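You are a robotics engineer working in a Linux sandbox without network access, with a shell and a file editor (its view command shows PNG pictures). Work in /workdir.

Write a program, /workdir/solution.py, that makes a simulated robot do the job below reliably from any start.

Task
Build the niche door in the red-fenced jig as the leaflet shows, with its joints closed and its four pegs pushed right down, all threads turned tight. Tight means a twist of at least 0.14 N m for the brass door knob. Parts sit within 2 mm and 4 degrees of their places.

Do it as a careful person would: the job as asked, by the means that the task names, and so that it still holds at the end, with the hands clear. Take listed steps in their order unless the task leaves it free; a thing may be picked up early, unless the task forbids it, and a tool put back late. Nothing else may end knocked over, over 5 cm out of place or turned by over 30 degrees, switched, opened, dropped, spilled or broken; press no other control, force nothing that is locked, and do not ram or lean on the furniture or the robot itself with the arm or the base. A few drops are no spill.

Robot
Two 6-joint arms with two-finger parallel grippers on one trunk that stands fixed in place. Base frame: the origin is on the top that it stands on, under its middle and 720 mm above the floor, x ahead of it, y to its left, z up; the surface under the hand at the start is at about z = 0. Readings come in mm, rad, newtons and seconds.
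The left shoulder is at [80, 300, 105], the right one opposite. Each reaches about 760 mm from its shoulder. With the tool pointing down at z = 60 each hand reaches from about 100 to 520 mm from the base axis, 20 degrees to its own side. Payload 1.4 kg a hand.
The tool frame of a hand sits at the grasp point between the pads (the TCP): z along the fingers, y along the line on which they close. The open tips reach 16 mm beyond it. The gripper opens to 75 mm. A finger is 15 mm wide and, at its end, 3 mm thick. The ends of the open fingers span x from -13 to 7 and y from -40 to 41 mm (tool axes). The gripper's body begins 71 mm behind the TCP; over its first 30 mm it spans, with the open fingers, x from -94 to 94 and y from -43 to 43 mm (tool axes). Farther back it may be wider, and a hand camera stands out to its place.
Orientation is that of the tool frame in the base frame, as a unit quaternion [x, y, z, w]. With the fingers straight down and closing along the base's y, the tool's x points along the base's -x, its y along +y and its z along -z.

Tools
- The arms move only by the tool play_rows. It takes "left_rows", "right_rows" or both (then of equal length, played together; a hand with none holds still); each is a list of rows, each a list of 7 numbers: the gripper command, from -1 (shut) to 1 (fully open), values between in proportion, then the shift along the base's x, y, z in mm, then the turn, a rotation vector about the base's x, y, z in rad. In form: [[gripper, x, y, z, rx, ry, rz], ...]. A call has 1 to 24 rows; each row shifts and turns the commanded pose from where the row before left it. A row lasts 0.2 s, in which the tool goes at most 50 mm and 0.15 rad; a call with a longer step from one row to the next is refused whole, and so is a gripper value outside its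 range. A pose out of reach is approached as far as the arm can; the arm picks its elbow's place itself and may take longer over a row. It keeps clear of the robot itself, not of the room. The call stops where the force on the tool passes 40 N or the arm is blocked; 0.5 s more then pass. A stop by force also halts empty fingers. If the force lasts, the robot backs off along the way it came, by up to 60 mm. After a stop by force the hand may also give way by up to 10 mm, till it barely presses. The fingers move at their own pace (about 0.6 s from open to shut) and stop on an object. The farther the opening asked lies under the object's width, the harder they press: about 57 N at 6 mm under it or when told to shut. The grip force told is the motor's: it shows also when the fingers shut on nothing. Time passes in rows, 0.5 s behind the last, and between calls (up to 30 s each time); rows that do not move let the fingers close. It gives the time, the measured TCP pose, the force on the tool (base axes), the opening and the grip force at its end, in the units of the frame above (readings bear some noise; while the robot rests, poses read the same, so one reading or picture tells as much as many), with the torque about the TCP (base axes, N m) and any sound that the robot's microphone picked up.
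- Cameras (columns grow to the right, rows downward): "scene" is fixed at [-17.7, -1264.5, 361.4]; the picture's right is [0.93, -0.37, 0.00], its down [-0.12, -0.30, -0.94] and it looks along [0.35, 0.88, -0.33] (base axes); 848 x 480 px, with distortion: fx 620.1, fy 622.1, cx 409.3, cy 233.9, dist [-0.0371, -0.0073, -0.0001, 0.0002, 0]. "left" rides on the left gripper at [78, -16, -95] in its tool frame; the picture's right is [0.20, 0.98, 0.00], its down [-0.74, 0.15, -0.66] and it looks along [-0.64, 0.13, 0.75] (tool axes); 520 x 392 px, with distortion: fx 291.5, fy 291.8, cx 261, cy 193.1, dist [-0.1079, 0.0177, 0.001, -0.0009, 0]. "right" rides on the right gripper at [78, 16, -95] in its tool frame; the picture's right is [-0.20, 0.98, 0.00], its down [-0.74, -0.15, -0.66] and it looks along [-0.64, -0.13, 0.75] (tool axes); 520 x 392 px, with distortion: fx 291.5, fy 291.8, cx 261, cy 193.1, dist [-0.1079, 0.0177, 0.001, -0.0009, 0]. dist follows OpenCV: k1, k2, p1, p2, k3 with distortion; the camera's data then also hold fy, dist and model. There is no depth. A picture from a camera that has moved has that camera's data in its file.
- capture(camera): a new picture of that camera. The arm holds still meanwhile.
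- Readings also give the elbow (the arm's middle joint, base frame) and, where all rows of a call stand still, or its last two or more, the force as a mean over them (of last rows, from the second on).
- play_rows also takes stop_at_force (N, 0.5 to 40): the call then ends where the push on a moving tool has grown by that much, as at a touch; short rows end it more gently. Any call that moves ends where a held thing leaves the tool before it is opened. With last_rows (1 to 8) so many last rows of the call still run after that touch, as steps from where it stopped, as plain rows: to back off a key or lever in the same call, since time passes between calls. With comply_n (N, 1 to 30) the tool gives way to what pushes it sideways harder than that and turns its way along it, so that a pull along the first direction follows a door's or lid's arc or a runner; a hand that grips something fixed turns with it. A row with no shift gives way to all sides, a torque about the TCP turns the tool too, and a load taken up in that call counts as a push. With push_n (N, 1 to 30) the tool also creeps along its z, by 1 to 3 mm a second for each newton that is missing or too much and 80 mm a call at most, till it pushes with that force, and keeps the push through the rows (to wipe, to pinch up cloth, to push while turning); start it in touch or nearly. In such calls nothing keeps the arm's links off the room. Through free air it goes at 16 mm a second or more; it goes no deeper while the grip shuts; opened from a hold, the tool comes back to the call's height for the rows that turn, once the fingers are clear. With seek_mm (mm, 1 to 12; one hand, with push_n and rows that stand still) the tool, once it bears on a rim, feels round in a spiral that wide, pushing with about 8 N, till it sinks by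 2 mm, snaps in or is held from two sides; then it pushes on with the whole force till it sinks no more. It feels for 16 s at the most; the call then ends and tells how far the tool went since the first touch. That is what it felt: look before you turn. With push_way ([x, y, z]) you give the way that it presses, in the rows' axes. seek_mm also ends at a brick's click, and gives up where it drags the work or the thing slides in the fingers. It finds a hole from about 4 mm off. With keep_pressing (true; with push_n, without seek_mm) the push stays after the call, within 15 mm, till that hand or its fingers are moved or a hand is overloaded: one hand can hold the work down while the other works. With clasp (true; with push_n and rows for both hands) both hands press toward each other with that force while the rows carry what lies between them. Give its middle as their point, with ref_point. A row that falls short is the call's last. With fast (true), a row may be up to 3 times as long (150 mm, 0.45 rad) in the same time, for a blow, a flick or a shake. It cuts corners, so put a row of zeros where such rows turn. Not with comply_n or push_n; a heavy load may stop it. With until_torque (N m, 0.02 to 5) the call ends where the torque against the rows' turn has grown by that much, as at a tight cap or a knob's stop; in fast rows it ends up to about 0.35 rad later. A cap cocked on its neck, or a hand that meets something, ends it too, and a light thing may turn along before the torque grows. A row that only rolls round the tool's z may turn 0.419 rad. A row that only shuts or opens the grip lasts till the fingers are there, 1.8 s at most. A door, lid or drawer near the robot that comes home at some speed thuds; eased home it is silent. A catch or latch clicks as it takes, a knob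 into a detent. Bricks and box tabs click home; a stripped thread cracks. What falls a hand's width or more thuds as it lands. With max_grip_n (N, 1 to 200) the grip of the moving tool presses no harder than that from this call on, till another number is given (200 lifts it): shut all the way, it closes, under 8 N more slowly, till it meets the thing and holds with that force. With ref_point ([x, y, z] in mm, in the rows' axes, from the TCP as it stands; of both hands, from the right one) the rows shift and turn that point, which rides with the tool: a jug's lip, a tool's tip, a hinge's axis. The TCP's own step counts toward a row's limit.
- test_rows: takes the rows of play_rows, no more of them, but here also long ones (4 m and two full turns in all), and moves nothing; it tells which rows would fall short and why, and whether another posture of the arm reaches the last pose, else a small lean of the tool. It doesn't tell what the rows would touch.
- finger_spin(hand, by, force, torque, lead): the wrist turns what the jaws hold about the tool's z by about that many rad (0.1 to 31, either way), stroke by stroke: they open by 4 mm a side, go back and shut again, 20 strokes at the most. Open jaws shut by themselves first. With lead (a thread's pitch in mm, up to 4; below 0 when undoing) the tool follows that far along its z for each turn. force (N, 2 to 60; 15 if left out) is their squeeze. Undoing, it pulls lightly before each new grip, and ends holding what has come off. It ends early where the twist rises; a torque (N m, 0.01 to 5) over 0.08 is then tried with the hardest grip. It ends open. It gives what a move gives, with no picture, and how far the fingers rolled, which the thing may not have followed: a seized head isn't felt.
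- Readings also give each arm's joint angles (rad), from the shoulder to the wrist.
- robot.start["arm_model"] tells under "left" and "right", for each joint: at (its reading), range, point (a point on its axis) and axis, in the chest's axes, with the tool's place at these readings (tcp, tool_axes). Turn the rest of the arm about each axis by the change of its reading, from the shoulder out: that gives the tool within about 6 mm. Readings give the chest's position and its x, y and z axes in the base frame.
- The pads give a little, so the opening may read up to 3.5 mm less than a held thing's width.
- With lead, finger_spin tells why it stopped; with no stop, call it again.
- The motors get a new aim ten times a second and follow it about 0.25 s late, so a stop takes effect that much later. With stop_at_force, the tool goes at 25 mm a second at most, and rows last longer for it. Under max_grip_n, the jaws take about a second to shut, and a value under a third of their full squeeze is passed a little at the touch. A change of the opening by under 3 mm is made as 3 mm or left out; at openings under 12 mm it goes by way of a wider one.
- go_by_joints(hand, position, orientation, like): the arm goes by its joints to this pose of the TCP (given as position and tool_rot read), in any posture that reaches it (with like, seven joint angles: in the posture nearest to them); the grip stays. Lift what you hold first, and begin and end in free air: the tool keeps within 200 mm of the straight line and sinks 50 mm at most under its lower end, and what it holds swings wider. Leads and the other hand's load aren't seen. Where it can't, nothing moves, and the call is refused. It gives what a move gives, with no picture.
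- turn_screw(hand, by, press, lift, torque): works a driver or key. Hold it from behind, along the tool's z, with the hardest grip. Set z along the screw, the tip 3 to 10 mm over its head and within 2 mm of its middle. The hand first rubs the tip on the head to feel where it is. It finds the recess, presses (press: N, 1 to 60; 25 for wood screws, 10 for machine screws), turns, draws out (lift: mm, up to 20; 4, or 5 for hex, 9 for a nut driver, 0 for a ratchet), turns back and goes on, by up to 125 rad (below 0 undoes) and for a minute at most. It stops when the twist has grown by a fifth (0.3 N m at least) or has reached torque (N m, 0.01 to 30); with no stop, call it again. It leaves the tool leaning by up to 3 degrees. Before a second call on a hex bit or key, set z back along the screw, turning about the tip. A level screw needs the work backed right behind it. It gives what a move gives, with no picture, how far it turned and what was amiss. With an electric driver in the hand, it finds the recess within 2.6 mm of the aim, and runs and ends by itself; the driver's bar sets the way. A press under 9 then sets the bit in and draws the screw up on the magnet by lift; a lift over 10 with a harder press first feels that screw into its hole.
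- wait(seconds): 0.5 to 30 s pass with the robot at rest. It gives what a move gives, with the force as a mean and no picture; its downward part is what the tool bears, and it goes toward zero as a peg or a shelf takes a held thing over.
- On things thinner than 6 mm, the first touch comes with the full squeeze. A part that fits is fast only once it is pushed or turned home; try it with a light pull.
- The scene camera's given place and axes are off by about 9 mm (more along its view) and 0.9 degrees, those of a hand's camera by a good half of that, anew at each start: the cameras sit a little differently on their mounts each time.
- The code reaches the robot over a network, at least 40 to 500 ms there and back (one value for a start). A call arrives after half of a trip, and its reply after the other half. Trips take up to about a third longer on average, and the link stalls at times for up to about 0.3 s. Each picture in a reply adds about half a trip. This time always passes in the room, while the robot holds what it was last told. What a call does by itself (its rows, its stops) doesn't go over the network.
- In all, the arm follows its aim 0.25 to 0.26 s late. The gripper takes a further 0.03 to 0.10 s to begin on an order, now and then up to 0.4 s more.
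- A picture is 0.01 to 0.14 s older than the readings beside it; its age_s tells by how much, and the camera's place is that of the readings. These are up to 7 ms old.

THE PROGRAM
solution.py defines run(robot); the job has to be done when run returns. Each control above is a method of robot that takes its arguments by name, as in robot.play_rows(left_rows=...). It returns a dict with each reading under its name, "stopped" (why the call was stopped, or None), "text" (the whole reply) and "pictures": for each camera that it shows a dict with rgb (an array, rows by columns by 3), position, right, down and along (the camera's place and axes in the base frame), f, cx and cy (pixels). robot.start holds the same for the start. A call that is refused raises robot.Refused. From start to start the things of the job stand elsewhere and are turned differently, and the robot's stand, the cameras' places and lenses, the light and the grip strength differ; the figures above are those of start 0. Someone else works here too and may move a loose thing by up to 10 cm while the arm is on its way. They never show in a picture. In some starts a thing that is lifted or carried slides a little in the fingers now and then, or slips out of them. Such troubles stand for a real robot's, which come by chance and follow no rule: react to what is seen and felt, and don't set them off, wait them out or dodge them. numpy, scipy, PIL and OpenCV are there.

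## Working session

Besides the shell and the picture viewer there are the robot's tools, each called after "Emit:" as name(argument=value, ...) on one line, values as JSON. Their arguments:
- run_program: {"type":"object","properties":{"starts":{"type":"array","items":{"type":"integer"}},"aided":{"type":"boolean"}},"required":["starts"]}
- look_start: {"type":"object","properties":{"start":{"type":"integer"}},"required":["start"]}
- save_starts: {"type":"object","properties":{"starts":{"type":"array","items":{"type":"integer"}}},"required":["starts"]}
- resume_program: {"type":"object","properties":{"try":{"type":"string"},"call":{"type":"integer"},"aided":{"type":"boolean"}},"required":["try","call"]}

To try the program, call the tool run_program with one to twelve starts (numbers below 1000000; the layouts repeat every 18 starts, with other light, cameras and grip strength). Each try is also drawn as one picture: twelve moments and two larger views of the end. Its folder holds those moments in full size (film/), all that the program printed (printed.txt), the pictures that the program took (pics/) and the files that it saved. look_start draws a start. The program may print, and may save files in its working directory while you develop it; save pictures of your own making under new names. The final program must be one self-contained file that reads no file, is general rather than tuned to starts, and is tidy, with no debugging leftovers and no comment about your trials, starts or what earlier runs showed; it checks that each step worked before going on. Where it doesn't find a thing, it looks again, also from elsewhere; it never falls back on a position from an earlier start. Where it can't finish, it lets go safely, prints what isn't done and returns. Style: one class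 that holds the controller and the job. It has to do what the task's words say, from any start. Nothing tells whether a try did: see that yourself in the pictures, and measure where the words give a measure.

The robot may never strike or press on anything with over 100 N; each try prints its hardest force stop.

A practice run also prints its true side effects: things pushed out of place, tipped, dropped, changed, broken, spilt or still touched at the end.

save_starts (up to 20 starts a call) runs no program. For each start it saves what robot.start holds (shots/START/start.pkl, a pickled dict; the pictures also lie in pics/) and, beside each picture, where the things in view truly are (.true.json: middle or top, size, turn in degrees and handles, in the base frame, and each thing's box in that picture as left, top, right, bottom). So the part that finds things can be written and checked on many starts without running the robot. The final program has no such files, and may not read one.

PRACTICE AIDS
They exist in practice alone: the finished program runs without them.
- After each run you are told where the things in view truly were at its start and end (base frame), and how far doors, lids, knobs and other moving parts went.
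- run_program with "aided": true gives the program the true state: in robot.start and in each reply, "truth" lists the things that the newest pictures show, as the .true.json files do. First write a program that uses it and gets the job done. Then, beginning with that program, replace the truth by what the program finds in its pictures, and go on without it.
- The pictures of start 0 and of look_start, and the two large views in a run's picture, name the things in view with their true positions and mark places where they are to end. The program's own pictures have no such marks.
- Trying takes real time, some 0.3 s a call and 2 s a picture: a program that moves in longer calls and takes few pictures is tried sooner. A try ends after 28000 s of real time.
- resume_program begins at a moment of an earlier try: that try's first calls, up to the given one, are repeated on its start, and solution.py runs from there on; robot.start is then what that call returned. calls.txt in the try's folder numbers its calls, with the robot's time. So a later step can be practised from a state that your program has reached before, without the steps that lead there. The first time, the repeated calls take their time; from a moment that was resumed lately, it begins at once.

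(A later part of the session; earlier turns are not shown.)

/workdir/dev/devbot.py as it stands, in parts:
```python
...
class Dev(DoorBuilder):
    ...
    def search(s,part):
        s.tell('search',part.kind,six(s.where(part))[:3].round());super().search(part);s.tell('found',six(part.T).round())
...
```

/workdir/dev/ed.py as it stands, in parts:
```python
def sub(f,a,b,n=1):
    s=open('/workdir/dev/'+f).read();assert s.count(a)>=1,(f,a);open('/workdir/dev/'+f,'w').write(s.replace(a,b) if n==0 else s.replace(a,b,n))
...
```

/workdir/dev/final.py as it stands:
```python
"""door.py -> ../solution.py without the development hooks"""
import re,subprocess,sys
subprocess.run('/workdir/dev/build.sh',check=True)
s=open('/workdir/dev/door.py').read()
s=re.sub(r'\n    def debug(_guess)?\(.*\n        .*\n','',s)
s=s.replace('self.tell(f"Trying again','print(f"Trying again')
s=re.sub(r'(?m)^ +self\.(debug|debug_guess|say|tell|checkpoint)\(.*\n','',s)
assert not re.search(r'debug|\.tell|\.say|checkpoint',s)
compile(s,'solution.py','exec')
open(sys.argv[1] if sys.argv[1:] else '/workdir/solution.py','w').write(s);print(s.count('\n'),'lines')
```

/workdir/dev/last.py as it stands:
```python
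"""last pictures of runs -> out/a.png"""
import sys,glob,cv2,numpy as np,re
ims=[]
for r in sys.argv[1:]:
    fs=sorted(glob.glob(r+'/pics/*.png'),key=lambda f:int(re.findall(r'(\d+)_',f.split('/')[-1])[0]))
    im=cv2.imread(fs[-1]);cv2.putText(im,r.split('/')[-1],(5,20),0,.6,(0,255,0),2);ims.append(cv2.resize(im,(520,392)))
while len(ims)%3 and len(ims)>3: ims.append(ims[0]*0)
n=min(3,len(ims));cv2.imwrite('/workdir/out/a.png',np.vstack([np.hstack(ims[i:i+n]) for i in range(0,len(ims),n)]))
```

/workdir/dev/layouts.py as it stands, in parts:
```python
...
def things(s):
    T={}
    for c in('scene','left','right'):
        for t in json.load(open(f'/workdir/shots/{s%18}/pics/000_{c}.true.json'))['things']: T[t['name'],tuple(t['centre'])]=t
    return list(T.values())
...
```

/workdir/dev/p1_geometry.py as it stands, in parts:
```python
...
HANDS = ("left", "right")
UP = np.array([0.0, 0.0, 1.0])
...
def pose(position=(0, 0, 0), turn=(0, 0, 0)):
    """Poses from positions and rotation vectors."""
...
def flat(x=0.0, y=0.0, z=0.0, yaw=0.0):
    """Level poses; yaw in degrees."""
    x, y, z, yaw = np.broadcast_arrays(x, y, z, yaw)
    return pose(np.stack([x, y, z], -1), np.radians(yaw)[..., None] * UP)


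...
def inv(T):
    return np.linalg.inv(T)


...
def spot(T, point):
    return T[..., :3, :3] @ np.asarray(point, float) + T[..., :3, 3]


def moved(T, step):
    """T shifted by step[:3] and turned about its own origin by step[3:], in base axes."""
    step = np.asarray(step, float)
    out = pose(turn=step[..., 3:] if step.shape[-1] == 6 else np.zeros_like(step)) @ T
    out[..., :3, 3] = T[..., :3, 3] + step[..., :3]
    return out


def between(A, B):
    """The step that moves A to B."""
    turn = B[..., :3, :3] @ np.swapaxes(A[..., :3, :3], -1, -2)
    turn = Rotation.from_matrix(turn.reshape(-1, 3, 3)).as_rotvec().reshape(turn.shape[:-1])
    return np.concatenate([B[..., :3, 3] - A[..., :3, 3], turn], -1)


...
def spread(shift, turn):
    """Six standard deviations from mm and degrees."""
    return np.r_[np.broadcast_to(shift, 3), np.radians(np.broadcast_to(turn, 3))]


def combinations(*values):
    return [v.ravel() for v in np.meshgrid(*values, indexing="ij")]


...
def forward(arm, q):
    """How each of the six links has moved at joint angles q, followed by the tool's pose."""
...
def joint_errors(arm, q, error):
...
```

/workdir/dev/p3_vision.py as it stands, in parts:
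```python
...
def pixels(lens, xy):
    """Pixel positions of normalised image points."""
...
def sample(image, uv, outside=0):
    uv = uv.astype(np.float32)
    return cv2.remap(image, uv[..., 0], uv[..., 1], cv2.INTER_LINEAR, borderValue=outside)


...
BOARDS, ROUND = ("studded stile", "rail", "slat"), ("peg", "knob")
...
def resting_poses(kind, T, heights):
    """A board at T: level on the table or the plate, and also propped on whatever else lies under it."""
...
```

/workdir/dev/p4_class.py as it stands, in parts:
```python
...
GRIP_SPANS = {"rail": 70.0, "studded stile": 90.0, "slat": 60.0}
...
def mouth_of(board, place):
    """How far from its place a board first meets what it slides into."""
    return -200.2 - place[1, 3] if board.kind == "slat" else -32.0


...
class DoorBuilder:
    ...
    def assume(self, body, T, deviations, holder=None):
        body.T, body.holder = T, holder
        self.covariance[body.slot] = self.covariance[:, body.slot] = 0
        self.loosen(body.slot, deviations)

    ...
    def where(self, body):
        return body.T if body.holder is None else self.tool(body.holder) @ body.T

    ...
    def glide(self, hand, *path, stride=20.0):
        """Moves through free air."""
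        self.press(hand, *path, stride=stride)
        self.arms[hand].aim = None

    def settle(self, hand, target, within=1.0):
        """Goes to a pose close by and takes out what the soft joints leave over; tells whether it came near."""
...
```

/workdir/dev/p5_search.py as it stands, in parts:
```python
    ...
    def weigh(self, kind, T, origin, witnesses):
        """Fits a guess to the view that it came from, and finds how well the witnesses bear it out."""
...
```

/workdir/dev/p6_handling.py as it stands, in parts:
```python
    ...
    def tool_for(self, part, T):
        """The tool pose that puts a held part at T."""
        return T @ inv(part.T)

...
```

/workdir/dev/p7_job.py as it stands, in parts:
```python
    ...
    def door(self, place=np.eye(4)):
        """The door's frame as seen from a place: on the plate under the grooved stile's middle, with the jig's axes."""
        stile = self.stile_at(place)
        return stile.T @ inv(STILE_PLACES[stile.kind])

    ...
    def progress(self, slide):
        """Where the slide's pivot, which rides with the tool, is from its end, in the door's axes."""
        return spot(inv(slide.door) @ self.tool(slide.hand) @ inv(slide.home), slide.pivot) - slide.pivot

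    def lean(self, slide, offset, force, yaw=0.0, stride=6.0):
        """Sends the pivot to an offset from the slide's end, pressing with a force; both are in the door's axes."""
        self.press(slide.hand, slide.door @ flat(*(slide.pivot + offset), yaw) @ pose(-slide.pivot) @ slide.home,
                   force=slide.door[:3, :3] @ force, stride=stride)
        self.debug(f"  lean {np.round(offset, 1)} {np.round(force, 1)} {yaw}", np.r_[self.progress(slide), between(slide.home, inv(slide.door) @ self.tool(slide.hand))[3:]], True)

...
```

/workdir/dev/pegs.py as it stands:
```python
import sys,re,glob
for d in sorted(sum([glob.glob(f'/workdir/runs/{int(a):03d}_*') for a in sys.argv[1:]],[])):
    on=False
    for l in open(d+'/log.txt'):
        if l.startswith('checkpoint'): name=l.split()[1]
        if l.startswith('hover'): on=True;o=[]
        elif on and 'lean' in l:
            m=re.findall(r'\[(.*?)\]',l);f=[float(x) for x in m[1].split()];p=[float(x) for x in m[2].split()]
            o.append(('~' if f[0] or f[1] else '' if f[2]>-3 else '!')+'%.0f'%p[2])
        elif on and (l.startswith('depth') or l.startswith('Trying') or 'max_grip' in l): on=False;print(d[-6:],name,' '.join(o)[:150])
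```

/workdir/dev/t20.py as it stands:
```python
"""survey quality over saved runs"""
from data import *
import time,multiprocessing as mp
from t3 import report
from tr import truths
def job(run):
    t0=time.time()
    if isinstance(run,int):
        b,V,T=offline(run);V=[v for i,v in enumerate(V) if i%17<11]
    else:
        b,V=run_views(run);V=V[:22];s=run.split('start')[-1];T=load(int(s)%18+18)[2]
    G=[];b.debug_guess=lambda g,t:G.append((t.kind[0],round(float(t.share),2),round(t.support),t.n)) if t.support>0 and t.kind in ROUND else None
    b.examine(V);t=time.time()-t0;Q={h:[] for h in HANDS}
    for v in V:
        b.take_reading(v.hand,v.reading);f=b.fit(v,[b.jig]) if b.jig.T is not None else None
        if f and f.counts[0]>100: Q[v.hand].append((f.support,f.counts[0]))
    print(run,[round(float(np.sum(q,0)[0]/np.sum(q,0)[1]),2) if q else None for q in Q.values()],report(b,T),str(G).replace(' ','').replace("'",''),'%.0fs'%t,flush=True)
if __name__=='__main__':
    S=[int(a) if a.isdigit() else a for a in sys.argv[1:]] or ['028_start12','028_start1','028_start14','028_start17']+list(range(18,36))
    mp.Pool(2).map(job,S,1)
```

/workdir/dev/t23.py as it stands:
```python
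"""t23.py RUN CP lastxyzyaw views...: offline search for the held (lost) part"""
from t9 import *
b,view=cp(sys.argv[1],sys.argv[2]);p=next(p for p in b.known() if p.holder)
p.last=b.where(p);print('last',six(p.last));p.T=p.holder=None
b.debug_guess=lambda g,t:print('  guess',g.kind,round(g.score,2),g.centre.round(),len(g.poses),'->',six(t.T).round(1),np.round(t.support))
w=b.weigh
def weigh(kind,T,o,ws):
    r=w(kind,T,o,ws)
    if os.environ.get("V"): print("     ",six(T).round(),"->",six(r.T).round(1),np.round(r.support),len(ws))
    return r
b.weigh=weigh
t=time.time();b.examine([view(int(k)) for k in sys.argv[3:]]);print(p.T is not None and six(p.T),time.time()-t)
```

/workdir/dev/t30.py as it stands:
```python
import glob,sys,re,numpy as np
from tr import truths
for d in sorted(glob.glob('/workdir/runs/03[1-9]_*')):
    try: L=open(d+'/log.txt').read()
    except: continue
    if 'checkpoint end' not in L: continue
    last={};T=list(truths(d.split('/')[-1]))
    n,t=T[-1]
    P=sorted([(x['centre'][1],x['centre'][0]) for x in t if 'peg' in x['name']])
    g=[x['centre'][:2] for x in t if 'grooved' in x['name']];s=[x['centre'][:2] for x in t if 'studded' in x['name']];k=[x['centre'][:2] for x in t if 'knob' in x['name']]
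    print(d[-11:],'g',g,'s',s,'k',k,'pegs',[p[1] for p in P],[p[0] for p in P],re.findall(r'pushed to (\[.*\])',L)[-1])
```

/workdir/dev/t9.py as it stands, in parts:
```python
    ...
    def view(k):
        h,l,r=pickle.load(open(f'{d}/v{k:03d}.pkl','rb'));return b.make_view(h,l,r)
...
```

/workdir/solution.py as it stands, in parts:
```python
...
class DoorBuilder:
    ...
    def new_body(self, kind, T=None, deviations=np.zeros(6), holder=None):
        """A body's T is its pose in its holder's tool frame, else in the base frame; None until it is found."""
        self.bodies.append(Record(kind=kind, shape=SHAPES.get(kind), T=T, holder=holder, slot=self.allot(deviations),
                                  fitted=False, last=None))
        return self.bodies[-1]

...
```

```bash
cd /workdir && awk 'length>120{print FILENAME": "FNR": "length}' dev/p[0-9]_*.py | wc -l; awk 'length>122{print FILENAME":"FNR":"$0}' dev/p[0-9]_*.py; python -m pyflakes solution.py 2>&1 | head; python - <<'E'
import re,ast
s=open('/workdir/solution.py').read()
t=ast.parse(s)
names=[n.name for n in ast.walk(t) if isinstance(n,ast.FunctionDef)]
for n in names:
    if len(re.findall(r'\b'+n+r'\b',s))<2: print('unused fn',n)
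for n in t.body:
    if isinstance(n,ast.Assign):
        for x in ast.walk(n.targets[0]):
            if isinstance(x,ast.Name) and len(re.findall(r'\b'+x.id+r'\b',s))<2: print('unused const',x.id)
for f in ast.walk(t):
    if isinstance(f,ast.FunctionDef):
        loads={x.id for x in ast.walk(f) if isinstance(x,ast.Name) and isinstance(x.ctx,ast.Load)}
        for a in f.args.args:
            if a.arg not in loads and a.arg!='self': print('unused arg',f.name,a.arg)
        for x in ast.walk(f):
            if isinstance(x,ast.Name) and isinstance(x.ctx,ast.Store) and x.id not in loads and x.id!='_': print('unused var',f.name,x.id)
E
```

```text
26
dev/p3_vision.py:83:        seen = sample(view.image, pixels(view.lens, xy[shown] + np.array([-4, 4])[:, None, None] * normals[shown] / view.lens["f"]))
dev/p3_vision.py:264:            poses = [P @ flat(yaw=yaw) for P in resting_poses(kind, T, heights) for yaw in (0, 180)] if kind in BOARDS else [T]
dev/p3_vision.py:312:        signs = np.where(own, view.vacant if kind in ROUND else view.unexplained, -0.3 if kind in ROUND else -1) * view.free
dev/p4_class.py:28:    """The spread of a resting pose T known to about so many mm; a board may be propped up, a peg sunk in a hole or leaning."""
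dev/p4_class.py:151:        """The best fit of these bodies to a view, from one or several starts; the first may be guessed to lie elsewhere."""
dev/p5_search.py:111:            best = max((self.weigh(g.kind, T, g.view or [*witnesses, *views][0], witnesses) for g in rivals for T in g.poses),
dev/p5_search.py:140:                for hand, side in zip(HANDS, (1, -1)) for radius, height, pitch, bearings in rings for bearing in bearings]
dev/p6_handling.py:20:            offset, roll, pitch = np.r_[offset, np.zeros(5)], np.r_[roll, np.zeros(5)], np.r_[pitch, -43, 52, 90, 105, 120]
dev/p6_handling.py:126:        """Draws a board that no grip suits toward an arm and into the open, with the shut fingertips on one of its ends."""
dev/p6_handling.py:159:            self.assume(part, moved(part.T, np.r_[went - np.cross(turn * UP, lever), turn * UP]), spread((8, 8, 0.1), (0.05, 0.05, 6)))
dev/p7_job.py:25:            elif abs(miss[0]) < 15 and mouth_of(part, place) - 8 < miss[1] < 25 and abs(miss[2]) < 4 and abs(miss[5]) < 0.4:
dev/p7_job.py:94:        slide = Record(hand=hand, part=part, door=self.door(), home=place @ inv(part.T), place=place, pivot=spot(place, 10 * UP))
dev/p7_job.py:113:        self.debug(f"  lean {np.round(offset, 1)} {np.round(force, 1)} {yaw}", np.r_[self.progress(slide), between(slide.home, inv(slide.door) @ self.tool(slide.hand))[3:]], True)
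dev/p7_job.py:137:            self.lean(slide, (0.6 * sideways, min(before + 4, goal), 0), (sideways, 1 + 0.75 * stalls, -2), yaw, stride=2.0)
dev/p7_job.py:152:            self.lean(slide, (0.6 * sideways, min(self.progress(slide)[1], mouth + 3), 0), (sideways, -0.3, -2), 0.75 * skew)
dev/p7_job.py:170:        self.assume(slide.part, moved(slide.part.T, -beyond * slide.door[:3, 1]), spread((1.5, 2 + beyond, 0.1), (0.05, 0.05, 1.5)))
dev/p7_job.py:207:            self.glide(slide.hand, slide.door @ pose(self.progress(slide) * [1, 1, 0] + 35 * UP) @ slide.home, stride=10.0)
dev/p8_pegs.py:10:        goals = self.door(place) @ np.stack([moved(turns, (rim + 7) * UP), turns @ flat(yaw=swing / 2), turns @ flat(yaw=swing)], 1)
dev/p8_pegs.py:20:                if not self.settle(hand, self.tool_for(part, self.door(place) @ moved(place, (rim + 7) * UP)), within=0.7):
dev/p9_run.py:39:        """Frees the hands after a mishap: what they hold is left in its seat or set aside, what they lost is looked for."""
python3.13: No module named pyflakes
unused fn __init__
```

```bash
cd /workdir/dev && cp -r /workdir/dev /tmp/dev_backup_ctx11 2>/dev/null; cat ed.py; awk 'length>120 && length<=122{print FILENAME":"FNR":"$0}' p[0-9]_*.py
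```

```text
def sub(f,a,b,n=1):
    s=open('/workdir/dev/'+f).read();assert s.count(a)>=1,(f,a);open('/workdir/dev/'+f,'w').write(s.replace(a,b) if n==0 else s.replace(a,b,n))
def redef(f,name,text):
    """replace a method or function by name"""
    import re
    s=open('/workdir/dev/'+f).read();m=re.search(r'^( *)def '+name+r'\(',s,re.M);assert m,(f,name)
    e=re.search(r'\n\n+(?='+m.group(1)+r'\S)' if m.group(1) else r'\n\n\n',s[m.end():]);end=m.end()+e.start() if e else len(s.rstrip('\n'))
    open('/workdir/dev/'+f,'w').write(s[:m.start()]+text.strip('\n')+s[end:])
p1_geometry.py:205:    return least_squares(lambda q: between(forward(arm, q + joint_errors(arm, q, arm.error))[-1], wanted) / spread(1, 3),
p3_vision.py:298:    """Poses around where a part was lost at which it would cover the most of its colour, also on top of other things."""
p4_class.py:306:        """Goes up as far as needed, across by the joints, drawn in if that saves much height, and down to the target."""
p6_handling.py:10:            offset, yaw, pitch, roll = combinations(np.array([0, 0.4, -0.4, 0.8, -0.8]) * GRIP_SPANS[part.kind], [0, 180],
p6_handling.py:16:            # A lying part is taken near its top at a slant, so that the opposite slant stands it up; or just to move it.
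p6_handling.py:221:        """Measures how a held part lies in the fingers, where it may have slid; False if it should show and does not."""
```

```bash
cd /workdir/dev && cat > /tmp/e.py <<'E'
from ed import *
sub('p1_geometry.py','''    return least_squares(lambda q: between(forward(arm, q + joint_errors(arm, q, arm.error))[-1], wanted) / spread(1, 3),
                         np.clip(q, low + 0.01, high - 0.01), bounds=(low, high), max_nfev=20).x
''','''
    def miss(angles):
        return between(forward(arm, angles + joint_errors(arm, angles, arm.error))[-1], wanted) / spread(1, 3)

    return least_squares(miss, np.clip(q, low + 0.01, high - 0.01), bounds=(low, high), max_nfev=20).x
''')
sub('p3_vision.py','''        seen = sample(view.image, pixels(view.lens, xy[shown] + np.array([-4, 4])[:, None, None] * normals[shown] / view.lens["f"]))
''','''        sides = xy[shown] + np.array([-4, 4])[:, None, None] * normals[shown] / view.lens["f"]
        seen = sample(view.image, pixels(view.lens, sides))
''')
sub('p3_vision.py','''            poses = [P @ flat(yaw=yaw) for P in resting_poses(kind, T, heights) for yaw in (0, 180)] if kind in BOARDS else [T]
''','''            poses = [T]
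            if kind in BOARDS:
                poses = [P @ flat(yaw=yaw) for P in resting_poses(kind, T, heights) for yaw in (0, 180)]
''')
sub('p3_vision.py','''        signs = np.where(own, view.vacant if kind in ROUND else view.unexplained, -0.3 if kind in ROUND else -1) * view.free
''','''        signs = np.where(own, *((view.vacant, -0.3) if kind in ROUND else (view.unexplained, -1))) * view.free
''')
sub('p3_vision.py','Poses around where a part was lost at which it would cover the most of its colour, also on top of other things.','Poses around where a part was lost at which it would cover the most of its colour, also on other things.')
sub('p4_class.py','The spread of a resting pose T known to about so many mm; a board may be propped up, a peg sunk in a hole or leaning.','The spread of a resting pose T known to about so many mm; a board may be propped up, a peg sunk or leaning.')
sub('p4_class.py','The best fit of these bodies to a view, from one or several starts; the first may be guessed to lie elsewhere.','The best of so many fits of these bodies to a view; the first body may be guessed to lie elsewhere.')
sub('p4_class.py','Goes up as far as needed, across by the joints, drawn in if that saves much height, and down to the target.','Goes up as far as needed, across by the joints, drawn in if that saves height, and down to the target.')
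sub('p5_search.py','''            best = max((self.weigh(g.kind, T, g.view or [*witnesses, *views][0], witnesses) for g in rivals for T in g.poses),
                       key=lambda trial: trial.support)
''','''            trials = [self.weigh(g.kind, T, g.view or [*witnesses, *views][0], witnesses)
                      for g in rivals for T in g.poses]
            best = max(trials, key=lambda trial: trial.support)
''')
sub('p5_search.py','''                for hand, side in zip(HANDS, (1, -1)) for radius, height, pitch, bearings in rings for bearing in bearings]
''','''                for hand, side in zip(HANDS, (1, -1))
                for radius, height, pitch, bearings in rings for bearing in bearings]
''')
sub('p6_handling.py','''            offset, roll, pitch = np.r_[offset, np.zeros(5)], np.r_[roll, np.zeros(5)], np.r_[pitch, -43, 52, 90, 105, 120]
''','''            offset, roll = np.pad(offset, (0, 5)), np.pad(roll, (0, 5))
            pitch = np.r_[pitch, -43, 52, 90, 105, 120]
''')
sub('p6_handling.py','''            offset, yaw, pitch, roll = combinations(np.array([0, 0.4, -0.4, 0.8, -0.8]) * GRIP_SPANS[part.kind], [0, 180],
                                                    [0, 10, 20, 28, 35, -12], [0, 9, -9])
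''','''            offsets = np.array([0, 0.4, -0.4, 0.8, -0.8]) * GRIP_SPANS[part.kind]
            offset, yaw, pitch, roll = combinations(offsets, [0, 180], [0, 10, 20, 28, 35, -12], [0, 9, -9])
''')
sub('p6_handling.py','A lying part is taken near its top at a slant, so that the opposite slant stands it up; or just to move it.','A lying part is taken near its top at a slant, so that the opposite slant stands it up, or just moved.')
sub('p6_handling.py','Draws a board that no grip suits toward an arm and into the open, with the shut fingertips on one of its ends.','Draws a board that no grip suits toward an arm and into the open, with the shut fingertips on one end.')
sub('p6_handling.py','Measures how a held part lies in the fingers, where it may have slid; False if it should show and does not.','Measures how a held part lies in the fingers, where it may have slid; False if it fails to show.')
sub('p6_handling.py','''            self.assume(part, moved(part.T, np.r_[went - np.cross(turn * UP, lever), turn * UP]), spread((8, 8, 0.1), (0.05, 0.05, 6)))
''','''            self.assume(part, moved(part.T, np.r_[went - np.cross(turn * UP, lever), turn * UP]),
                        spread((8, 8, 0.1), (0.05, 0.05, 6)))
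''')
sub('p7_job.py','''            elif abs(miss[0]) < 15 and mouth_of(part, place) - 8 < miss[1] < 25 and abs(miss[2]) < 4 and abs(miss[5]) < 0.4:
''','''            elif mouth_of(part, place) - 8 < miss[1] < 25 and (np.abs(miss[[0, 2, 5]]) < (15, 4, 0.4)).all():
''')
sub('p7_job.py','''        slide = Record(hand=hand, part=part, door=self.door(), home=place @ inv(part.T), place=place, pivot=spot(place, 10 * UP))
''','''        slide = Record(hand=hand, part=part, door=self.door(), home=place @ inv(part.T), place=place,
                       pivot=spot(place, 10 * UP))
''')
sub('p7_job.py','''            self.lean(slide, (0.6 * sideways, min(before + 4, goal), 0), (sideways, 1 + 0.75 * stalls, -2), yaw, stride=2.0)
''','''            offset = (0.6 * sideways, min(before + 4, goal), 0)
            self.lean(slide, offset, (sideways, 1 + 0.75 * stalls, -2), yaw, stride=2.0)
''')
sub('p7_job.py','''            self.lean(slide, (0.6 * sideways, min(self.progress(slide)[1], mouth + 3), 0), (sideways, -0.3, -2), 0.75 * skew)
''','''            reached = min(self.progress(slide)[1], mouth + 3)
            self.lean(slide, (0.6 * sideways, reached, 0), (sideways, -0.3, -2), 0.75 * skew)
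''')
sub('p7_job.py','''        self.assume(slide.part, moved(slide.part.T, -beyond * slide.door[:3, 1]), spread((1.5, 2 + beyond, 0.1), (0.05, 0.05, 1.5)))
''','''        self.assume(slide.part, moved(slide.part.T, -beyond * slide.door[:3, 1]),
                    spread((1.5, 2 + beyond, 0.1), (0.05, 0.05, 1.5)))
''')
sub('p7_job.py','''            self.glide(slide.hand, slide.door @ pose(self.progress(slide) * [1, 1, 0] + 35 * UP) @ slide.home, stride=10.0)
''','''            above = self.progress(slide) * [1, 1, 0] + 35 * UP
            self.glide(slide.hand, slide.door @ pose(above) @ slide.home, stride=10.0)
''')
sub('p8_pegs.py','''        goals = self.door(place) @ np.stack([moved(turns, (rim + 7) * UP), turns @ flat(yaw=swing / 2), turns @ flat(yaw=swing)], 1)
''','''        stages = [moved(turns, (rim + 7) * UP), turns @ flat(yaw=swing / 2), turns @ flat(yaw=swing)]
        goals = self.door(place) @ np.stack(stages, 1)
''')
sub('p8_pegs.py','''                if not self.settle(hand, self.tool_for(part, self.door(place) @ moved(place, (rim + 7) * UP)), within=0.7):
''','''                over = self.tool_for(part, self.door(place) @ moved(place, (rim + 7) * UP))
                if not self.settle(hand, over, within=0.7):
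''')
sub('p9_run.py','Frees the hands after a mishap: what they hold is left in its seat or set aside, what they lost is looked for.','Frees the hands after a mishap: a load is left in its seat or set aside, a lost one is looked for.')
E
PYTHONPATH=. python /tmp/e.py && cd .. && python dev/final.py && awk 'length>120{print FNR":"$0}' solution.py; grep -n "starts" solution.py | head -40; grep -n "trial" solution.py
```

```text
1958 lines
826:    def fit(self, view, bodies, starts=1, guess=None):
834:        for attempt in range(starts):
835:            narrow = attempt == starts - 1 > 0 and guess is None
872:        fit = self.fit(view, [fingers], starts=12)
878:    def study(self, view, starts=1):
886:            fit = self.fit(view, bodies, starts)
898:    def look(self, hand, part=None, starts=1):
900:        return among(part, self.study(self.capture(hand), starts))
1078:        fit = self.fit(origin, [body], starts=8)
1083:                fits.append(self.fit(view, [body], starts=2))
1131:                if not any([among(body, self.study(view, starts=2)) for view in witnesses]):
1143:            self.study(view, starts=3)
1271:            starts, ends = {}, {}
1277:                starts[hand], ends[hand] = start, end
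1282:            indirect.append((part, grips, heights, starts, ends))
1289:    def stop_overs(self, goals, part, grips, heights, starts, ends):
1306:            cost = there[hand] + starts[hand].min(0) + np.minimum(grips.costs, 2.5) / 2 + onward[..., None]
1308:            way = starts[hand][:, grip].argmin()
1392:        if not self.look(hand, part, starts=4):
1433:        for scale, starts in ((1, 4), (4, 16)):
1435:            if among(part, self.study(view, starts)):
1511:        return self.look(hand, part, starts=4)
1518:            if not self.look(hand, part, starts=12):
1528:                shown = self.study(self.look_from(hand, T), starts=8)
1545:        A part that is stuck on its way is drawn back instead. Gives the slide that starts there, with a light grip,
750:        self.trial, self.table_span, self.steps = self.new_body("trial"), None, self.leaflet_steps()
1074:        body, fits = self.trial, []
1089:        return [body for body in self.bodies if body.kind in kinds and body.T is None and body is not self.trial]
1125:            trials = [self.weigh(g.kind, T, g.view or [*witnesses, *views][0], witnesses)
1127:            best = max(trials, key=lambda trial: trial.support)
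```

```bash
cd /workdir/dev && grep -n "starts\|\.trial\|'trial'\|\"trial\"" devbot.py wrapper.py show.py lt.py t14.py t20.py t23.py t30.py pegs.py last.py | head -20; grep -n "seeds\|candidate\|pickups" p[0-9]_*.py | head
```

```text
devbot.py:35:    def fit(s,view,bodies,starts=1,guess=None):
devbot.py:36:        f=super().fit(view,bodies,starts,guess);s.tried=f
devbot.py:41:        pickle.dump((hand,v.lens,{k:x for k,x in v.reading.items() if k.startswith(hand)}),open(f'v{v.n:03d}.pkl','wb'));return v
devbot.py:42:    def study(s,view,starts=1):
devbot.py:44:        s.lastfit=s.tried=None;s.take_reading(view.hand,view.reading);T0=s.tool(view.hand);out=super().study(view,starts);f=s.lastfit or s.tried
pegs.py:5:        if l.startswith('checkpoint'): name=l.split()[1]
pegs.py:6:        if l.startswith('hover'): on=True;o=[]
pegs.py:10:        elif on and (l.startswith('depth') or l.startswith('Trying') or 'max_grip' in l): on=False;print(d[-6:],name,' '.join(o)[:150])
```

```bash
cd /workdir/dev && python - <<'E'
import re,glob
for f in sorted(glob.glob('p[0-9]_*.py'))+['devbot.py']:
    s=open(f).read();o=[]
    for l in s.split('\n'):
        if '"""' not in l and not l.strip().startswith('#') and 'Gives the slide' not in l:
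            if f=='p6_handling.py' and re.search(r'starts(\[|, ends)',l): l=re.sub(r'\bstarts\b','begins',l)
            else: l=re.sub(r'\bstarts\b','seeds',l)
            l=l.replace('self.trial','self.candidate').replace('new_body("trial")','new_body("candidate")').replace('trials = [self.weigh(g.kind, T, g.view or [*witnesses, *views][0], witnesses)','options = [self.weigh(g.kind, T, g.view or [*witnesses, *views][0], witnesses)').replace('max(trials, key=lambda trial: trial.support)','max(options, key=lambda option: option.support)')
        o.append(l)
    s='\n'.join(o).replace('''witnesses)
                      for g in rivals''','''witnesses)
                       for g in rivals''')
    s=s.replace('Gives the slide that starts there','Gives the slide that begins there')
    open(f,'w').write(s)
E
cd .. && python dev/final.py && awk 'length>120{print FNR":"$0}' solution.py; grep -n "starts\|trial" solution.py; grep -n "begins" solution.py; cd dev; export OMP_NUM_THREADS=1 OPENBLAS_NUM_THREADS=1; timeout 400 python t14.py 2>&1 | tail -22 | cut -c1-200
```

```text
1958 lines
1271:            begins, ends = {}, {}
1277:                begins[hand], ends[hand] = start, end
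1282:            indirect.append((part, grips, heights, begins, ends))
1289:    def stop_overs(self, goals, part, grips, heights, begins, ends):
1306:            cost = there[hand] + begins[hand].min(0) + np.minimum(grips.costs, 2.5) / 2 + onward[..., None]
1308:            way = begins[hand][:, grip].argmin()
1545:        A part that is stuck on its way is drawn back instead. Gives the slide that begins there, with a light grip,
1 R R!7 R R R28 R R L R R32 R
0 R R R R R R R L R R32 R32R
2 R35 RR L L L R L L L L RL
3 R R R R28R LR R R L R32 L40 R
4 R35 RR L L L R L L L L R32L
5 R35 RR L L L R L L L L RL
7 R35 R L L L R L L L L RL
6 RR35 RR L L L R L L L L R
8 R35 R28 L L L R L L L L RL
9 R35 RR L L LL R L L L L RL
10 R R R LR LR R R L R L40 R51R
11 R35 R L L LL RL L L L L RL
12 RL R L L LL RL L L L L RL
13 RL RR L L LL R L L L L RL
14 R R R LR LR NONE[array([ 592., -640.,   32.])] R L R L40 R
16 R35 R L L L R L L L L LL
15 L R L L L RR L L L L RL
17 R R35R R R LR R R R R LR47 R
```

Emit:
run_program(starts=[54,57,60,62,68,71])

```text
start 54: the program ran to its end; ended at 1242 s after 784 calls; force stops 0; side effects: none; picture: runs/037_start54/film.png
truly, at the start (base frame, mm): studded door stile middle [337.0, -512.0, 15.0], turned -79.0 degrees; door rail middle [310.0, -600.0, 10.0], turned -2.0 degrees; door rail middle [280.0, -754.0, 10.0], turned -103.0 degrees; beadboard slat middle [243.0, -61.0, 8.0], turned -82.0 degrees; beadboard slat middle [284.0, 61.0, 8.0], turned -94.0 degrees; beadboard slat middle [192.0, 174.0, 8.0], turned 88.0 degrees; walnut peg middle [522.0, 174.0, 18.0], turned -54.0 degrees; walnut peg middle [383.0, -108.0, 18.0], turned -110.0 degrees; walnut peg middle [508.0, 61.0, 18.0], turned -119.0 degrees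; walnut peg middle [516.0, -39.0, 18.0], turned 147.0 degrees; brass door knob middle [555.0, -568.0, 14.0], turned -93.0 degrees; grooved door stile middle [340.0, -167.0, 22.0], turned -90.0 degrees; leaflet middle [630.0, -311.0, 133.0], turned -94.0 degrees
truly, at the end (base frame, mm): studded door stile middle [340.0, -362.0, 27.0], turned -90.0 degrees; door rail middle [442.0, -264.0, 22.0], turned 90.0 degrees; door rail middle [237.0, -264.0, 22.0], turned -90.0 degrees; beadboard slat middle [339.0, -212.0, 20.0], turned -90.0 degrees; beadboard slat middle [339.0, -262.0, 20.0], turned -90.0 degrees; beadboard slat middle [339.0, -311.0, 20.0], turned -90.0 degrees; walnut peg middle [236.0, -174.0, 32.0], turned -123.0 degrees; walnut peg middle [443.0, -174.0, 32.0], turned 20.0 degrees; walnut peg middle [236.0, -355.0, 32.0], turned 154.0 degrees; walnut peg middle [443.0, -355.0, 32.0], turned 106.0 degrees; brass door knob middle [340.0, -362.0, 45.0], turned 16.0 degrees; grooved door stile middle [339.0, -167.0, 22.0], turned -90.0 degrees
The door is built.

start 57: the program ran to its end; ended at 1442 s after 647 calls; force stops 0; side effects: none; picture: runs/037_start57/film.png
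truly, at the start (base frame, mm): studded door stile middle [276.0, -418.0, 15.0], turned -93.0 degrees; door rail middle [354.0, -502.0, 10.0], turned -2.0 degrees; door rail middle [224.0, -613.0, 10.0], turned -4.0 degrees; beadboard slat middle [237.0, 65.0, 8.0], turned -95.0 degrees; beadboard slat middle [212.0, 207.0, 8.0], turned 137.0 degrees; beadboard slat middle [436.0, 256.0, 8.0], turned 103.0 degrees; walnut peg middle [465.0, 179.0, 18.0], turned 77.0 degrees; walnut peg middle [379.0, 152.0, 18.0], turned -87.0 degrees; walnut peg middle [411.0, 107.0, 18.0], turned -24.0 degrees; walnut peg middle [512.0, 51.0, 18.0], turned 135.0 degrees; brass door knob middle [407.0, -649.0, 14.0], turned -68.0 degrees; grooved door stile middle [340.0, -67.0, 22.0], turned -90.0 degrees
truly, at the end (base frame, mm): studded door stile middle [339.0, -262.0, 27.0], turned -90.0 degrees; door rail middle [236.0, -164.0, 22.0], turned -90.0 degrees; door rail middle [441.0, -165.0, 22.0], turned 90.0 degrees; beadboard slat middle [339.0, -112.0, 20.0], turned -90.0 degrees; beadboard slat middle [339.0, -162.0, 20.0], turned -90.0 degrees; beadboard slat middle [339.0, -211.0, 20.0], turned -90.0 degrees; walnut peg middle [235.0, -256.0, 32.0], turned -10.0 degrees; walnut peg middle [235.0, -73.0, 32.0], turned 87.0 degrees; walnut peg middle [443.0, -256.0, 32.0], turned 95.0 degrees; brass door knob middle [353.0, -650.0, 14.0], turned -107.0 degrees
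Trying again: the right arm was stopped: stopped in row 4 (right hand): the held thing left the tool; the commanded pose is now the measured one.
Trying again: no grip suits the knob.
Trying again: no grip suits the knob.
Trying again: no grip suits the knob.
Trying again: no grip suits the knob.
Trying again: no grip suits the knob.
Trying again: no grip suits the knob.
Giving up: the step 'knob' keeps failing.
Not done: knob, door against the back fence.

start 60: the program ran to its end; ended at 1519 s after 837 calls; force stops 0; side effects: none; picture: runs/037_start60/film.png
truly, at the start (base frame, mm): studded door stile middle [450.0, -155.0, 15.0], turned -89.0 degrees; door rail middle [237.0, -245.0, 10.0], turned 2.0 degrees; door rail middle [322.0, -412.0, 10.0], turned 111.0 degrees; beadboard slat middle [439.0, 553.0, 8.0], turned -165.0 degrees; beadboard slat middle [279.0, 308.0, 8.0], turned -112.0 degrees; beadboard slat middle [255.0, 529.0, 8.0], turned 20.0 degrees; walnut peg middle [489.0, 349.0, 18.0], turned -150.0 degrees; walnut peg middle [492.0, 391.0, 18.0], turned 131.0 degrees; walnut peg middle [440.0, 345.0, 24.0], turned -90.0 degrees; walnut peg middle [395.0, 243.0, 18.0], turned -17.0 degrees; brass door knob middle [385.0, -240.0, 14.0], turned -127.0 degrees; grooved door stile middle [340.0, 183.0, 22.0], turned -90.0 degrees; leaflet middle [630.0, 184.0, 133.0], turned -94.0 degrees
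truly, at the end (base frame, mm): studded door stile middle [339.0, -12.0, 27.0], turned -90.0 degrees; door rail middle [237.0, 86.0, 22.0], turned -90.0 degrees; door rail middle [442.0, 86.0, 22.0], turned 90.0 degrees; beadboard slat middle [339.0, 38.0, 20.0], turned -90.0 degrees; beadboard slat middle [339.0, 88.0, 20.0], turned -90.0 degrees; beadboard slat middle [340.0, 138.0, 20.0], turned -90.0 degrees; walnut peg middle [443.0, -5.0, 32.0], turned 165.0 degrees; walnut peg middle [236.0, -5.0, 32.0], turned -163.0 degrees; walnut peg middle [236.0, 177.0, 32.0], turned 131.0 degrees; walnut peg middle [443.0, 176.0, 32.0], turned 43.0 degrees; brass door knob middle [339.0, -12.0, 45.0], turned -1.0 degrees; grooved door stile middle [340.0, 183.0, 22.0], turned -90.0 degrees
Trying again: the left arm was stopped: stopped in row 6 (left hand): the held thing left the tool; the commanded pose is now the measured one.
Trying again: the left arm was stopped: out of reach.
Trying again: the right arm was stopped: it lost its load.
The door is built.

start 62: the program ran to its end; ended at 1563 s after 788 calls; force stops 0; side effects: none; picture: runs/037_start62/film.png
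truly, at the start (base frame, mm): studded door stile middle [284.0, -138.0, 15.0], turned -101.0 degrees; door rail middle [535.0, -303.0, 10.0], turned -33.0 degrees; door rail middle [232.0, -314.0, 10.0], turned -177.0 degrees; beadboard slat middle [237.0, 336.0, 8.0], turned -102.0 degrees; beadboard slat middle [331.0, 488.0, 8.0], turned -76.0 degrees; beadboard slat middle [329.0, 597.0, 8.0], turned -101.0 degrees; walnut peg middle [563.0, 498.0, 18.0], turned 139.0 degrees; walnut peg middle [464.0, 411.0, 18.0], turned -175.0 degrees; walnut peg middle [530.0, 412.0, 18.0], turned -61.0 degrees; walnut peg middle [402.0, 307.0, 18.0], turned -71.0 degrees; brass door knob middle [461.0, -163.0, 14.0], turned -19.0 degrees; grooved door stile middle [340.0, 233.0, 22.0], turned -90.0 degrees; leaflet middle [588.0, 91.0, 133.0], turned -91.0 degrees
truly, at the end (base frame, mm): studded door stile middle [340.0, 38.0, 27.0], turned -90.0 degrees; door rail middle [442.0, 136.0, 22.0], turned 90.0 degrees; door rail middle [237.0, 136.0, 22.0], turned -90.0 degrees; beadboard slat middle [340.0, 188.0, 20.0], turned -90.0 degrees; beadboard slat middle [340.0, 138.0, 20.0], turned -90.0 degrees; beadboard slat middle [340.0, 89.0, 20.0], turned -90.0 degrees; walnut peg middle [236.0, 45.0, 32.0], turned 140.0 degrees; walnut peg middle [237.0, 226.0, 32.0], turned -95.0 degrees; walnut peg middle [444.0, 45.0, 32.0], turned -45.0 degrees; walnut peg middle [443.0, 226.0, 32.0], turned -89.0 degrees; brass door knob middle [340.0, 38.0, 45.0], turned 74.0 degrees; grooved door stile middle [340.0, 233.0, 22.0], turned -90.0 degrees; leaflet middle [588.0, 91.0, 133.0], turned -91.0 degrees
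The door is built.

start 68: the program ran to its end; ended at 1423 s after 936 calls; force stops 0; side effects: none; picture: runs/037_start68/film.png
truly, at the start (base frame, mm): studded door stile middle [592.0, -640.0, 15.0], turned -58.0 degrees; door rail middle [296.0, -534.0, 10.0], turned -6.0 degrees; door rail middle [149.0, -655.0, 10.0], turned 9.0 degrees; beadboard slat middle [288.0, 52.0, 8.0], turned -93.0 degrees; beadboard slat middle [530.0, 160.0, 8.0], turned -177.0 degrees; beadboard slat middle [223.0, 228.0, 8.0], turned 81.0 degrees; walnut peg middle [440.0, 175.0, 24.0], turned -90.0 degrees; walnut peg middle [440.0, 135.0, 24.0], turned -90.0 degrees; walnut peg middle [373.0, -1.0, 18.0], turned -12.0 degrees; brass door knob middle [506.0, -512.0, 14.0], turned -107.0 degrees; grooved door stile middle [340.0, -67.0, 22.0], turned -90.0 degrees
truly, at the end (base frame, mm): studded door stile middle [592.0, -640.0, 15.0], turned -58.0 degrees; door rail middle [236.0, -165.0, 22.0], turned -90.0 degrees; door rail middle [443.0, -164.0, 22.0], turned -90.0 degrees; beadboard slat middle [337.0, -265.0, 20.0], turned -91.0 degrees; beadboard slat middle [530.0, 160.0, 8.0], turned -177.0 degrees; beadboard slat middle [223.0, 228.0, 8.0], turned 81.0 degrees; walnut peg middle [440.0, 175.0, 24.0], turned -90.0 degrees; walnut peg middle [494.0, 9.0, 18.0], turned 78.0 degrees; walnut peg middle [373.0, -1.0, 18.0], turned -12.0 degrees; brass door knob middle [506.0, -512.0, 14.0], turned -107.0 degrees
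Trying again: the right arm was stopped: stopped in row 5 (right hand): the held thing left the tool; the commanded pose is now the measured one.
Giving up: the step 'slat 1' keeps failing.
Not done: slat 1, slat 2, slat 3, studded stile, peg 1, peg 2, peg 3, peg 4, knob, door against the back fence.

start 71: the program ran to its end; ended at 1291 s after 783 calls; force stops 0; side effects: none; picture: runs/037_start71/film.png
truly, at the start (base frame, mm): studded door stile middle [337.0, -498.0, 15.0], turned -96.0 degrees; door rail middle [267.0, -588.0, 10.0], turned -3.0 degrees; door rail middle [375.0, -773.0, 10.0], turned -80.0 degrees; beadboard slat middle [199.0, -74.0, 8.0], turned -76.0 degrees; beadboard slat middle [261.0, 37.0, 8.0], turned 90.0 degrees; beadboard slat middle [273.0, 160.0, 8.0], turned 122.0 degrees; walnut peg middle [484.0, 88.0, 5.0], turned -87.0 degrees; walnut peg middle [378.0, -5.0, 18.0], turned 108.0 degrees; walnut peg middle [358.0, -56.0, 18.0], turned 17.0 degrees; walnut peg middle [313.0, -68.0, 18.0], turned 69.0 degrees; brass door knob middle [507.0, -429.0, 14.0], turned 47.0 degrees; grooved door stile middle [340.0, -167.0, 22.0], turned -90.0 degrees; leaflet middle [650.0, -234.0, 133.0], turned -90.0 degrees
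truly, at the end (base frame, mm): studded door stile middle [340.0, -362.0, 27.0], turned -90.0 degrees; door rail middle [442.0, -264.0, 22.0], turned 90.0 degrees; door rail middle [237.0, -264.0, 22.0], turned -90.0 degrees; beadboard slat middle [340.0, -212.0, 20.0], turned -90.0 degrees; beadboard slat middle [339.0, -262.0, 20.0], turned -90.0 degrees; beadboard slat middle [339.0, -312.0, 20.0], turned -90.0 degrees; walnut peg middle [236.0, -355.0, 32.0], turned 13.0 degrees; walnut peg middle [443.0, -355.0, 32.0], turned 45.0 degrees; walnut peg middle [443.0, -174.0, 32.0], turned -45.0 degrees; brass door knob middle [340.0, -362.0, 45.0], turned -98.0 degrees; grooved door stile middle [340.0, -167.0, 22.0], turned -90.0 degrees
The door is built.
```

View /workdir/runs/037_start57/film.png

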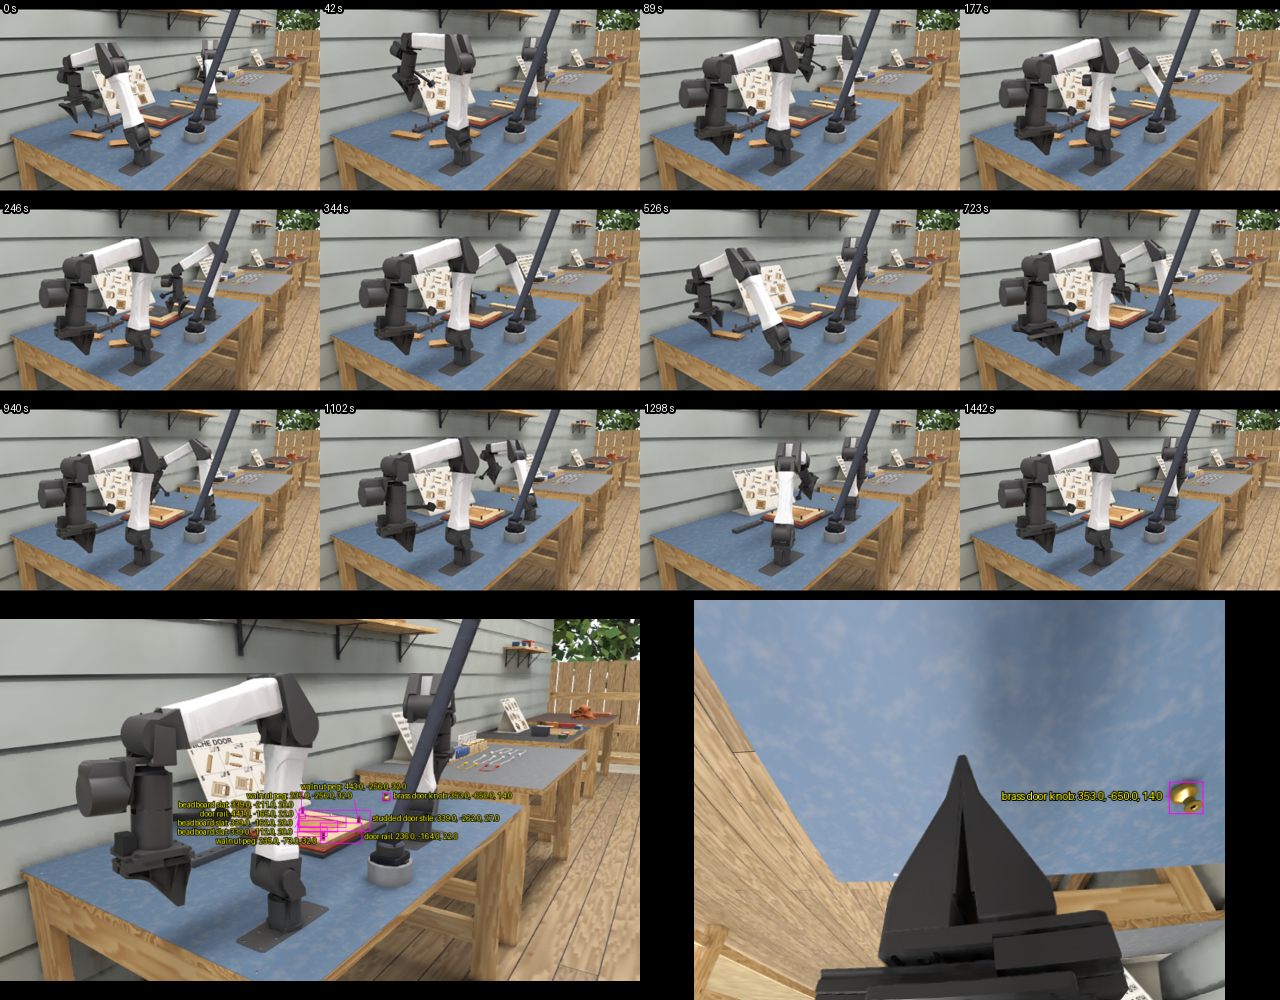

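View /workdir/runs/037_start68/film.png

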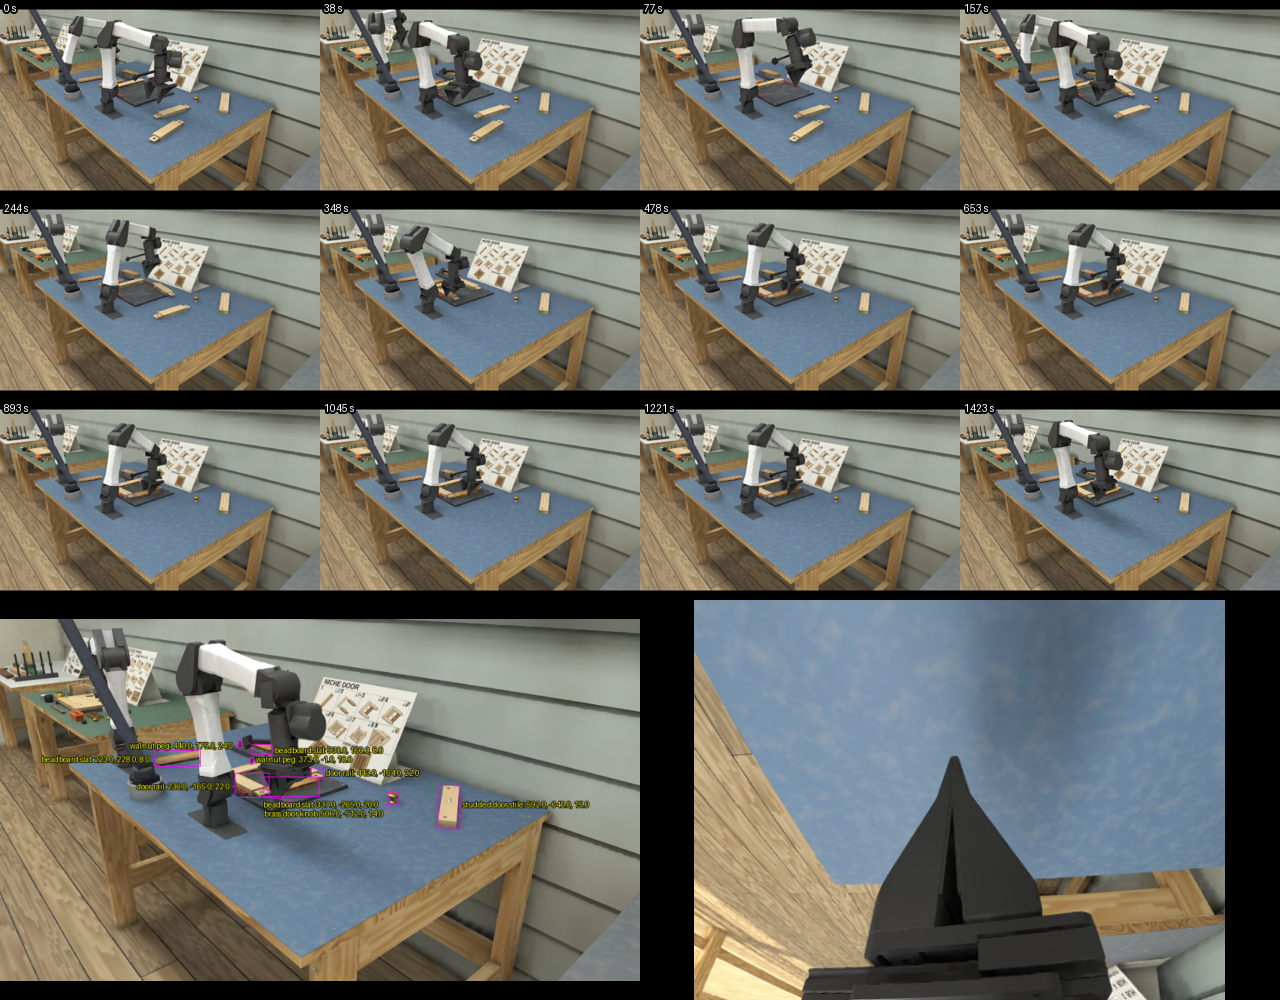

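```bash
cd /workdir; ls runs/037_start57; ls runs/037_start57/pics | wc -l; head -5 runs/037_start57/calls.txt | cut -c1-250; grep -n "left the tool" runs/037_start57/calls.txt runs/037_start68/calls.txt | cut -c1-250; cat dev/resume.sh dev/wrapper.py
```

```text
calls.txt
film
film.png
pics
printed.txt
solution.py
280
1 5.7 s play_rows
2 11.9 s play_rows
3 13.7 s play_rows
4 14.2 s capture
5 18.0 s play_rows
#!/bin/sh
# resume.sh RUNDIR NAME
sed "s#Dev(robot)#Dev.resume(robot,'/workdir/runs/$1/cp_$2.pkl')#" /workdir/dev/wrapper.py > /workdir/solution.py; grep "checkpoint $2 " /workdir/runs/$1/log.txt
import sys
sys.path.insert(0,'/workdir/dev')
from devbot import *
def run(robot):
    b=Dev(robot)
    try: b.run()
    except Exception: b.tell(traceback.format_exc()[-600:])
```

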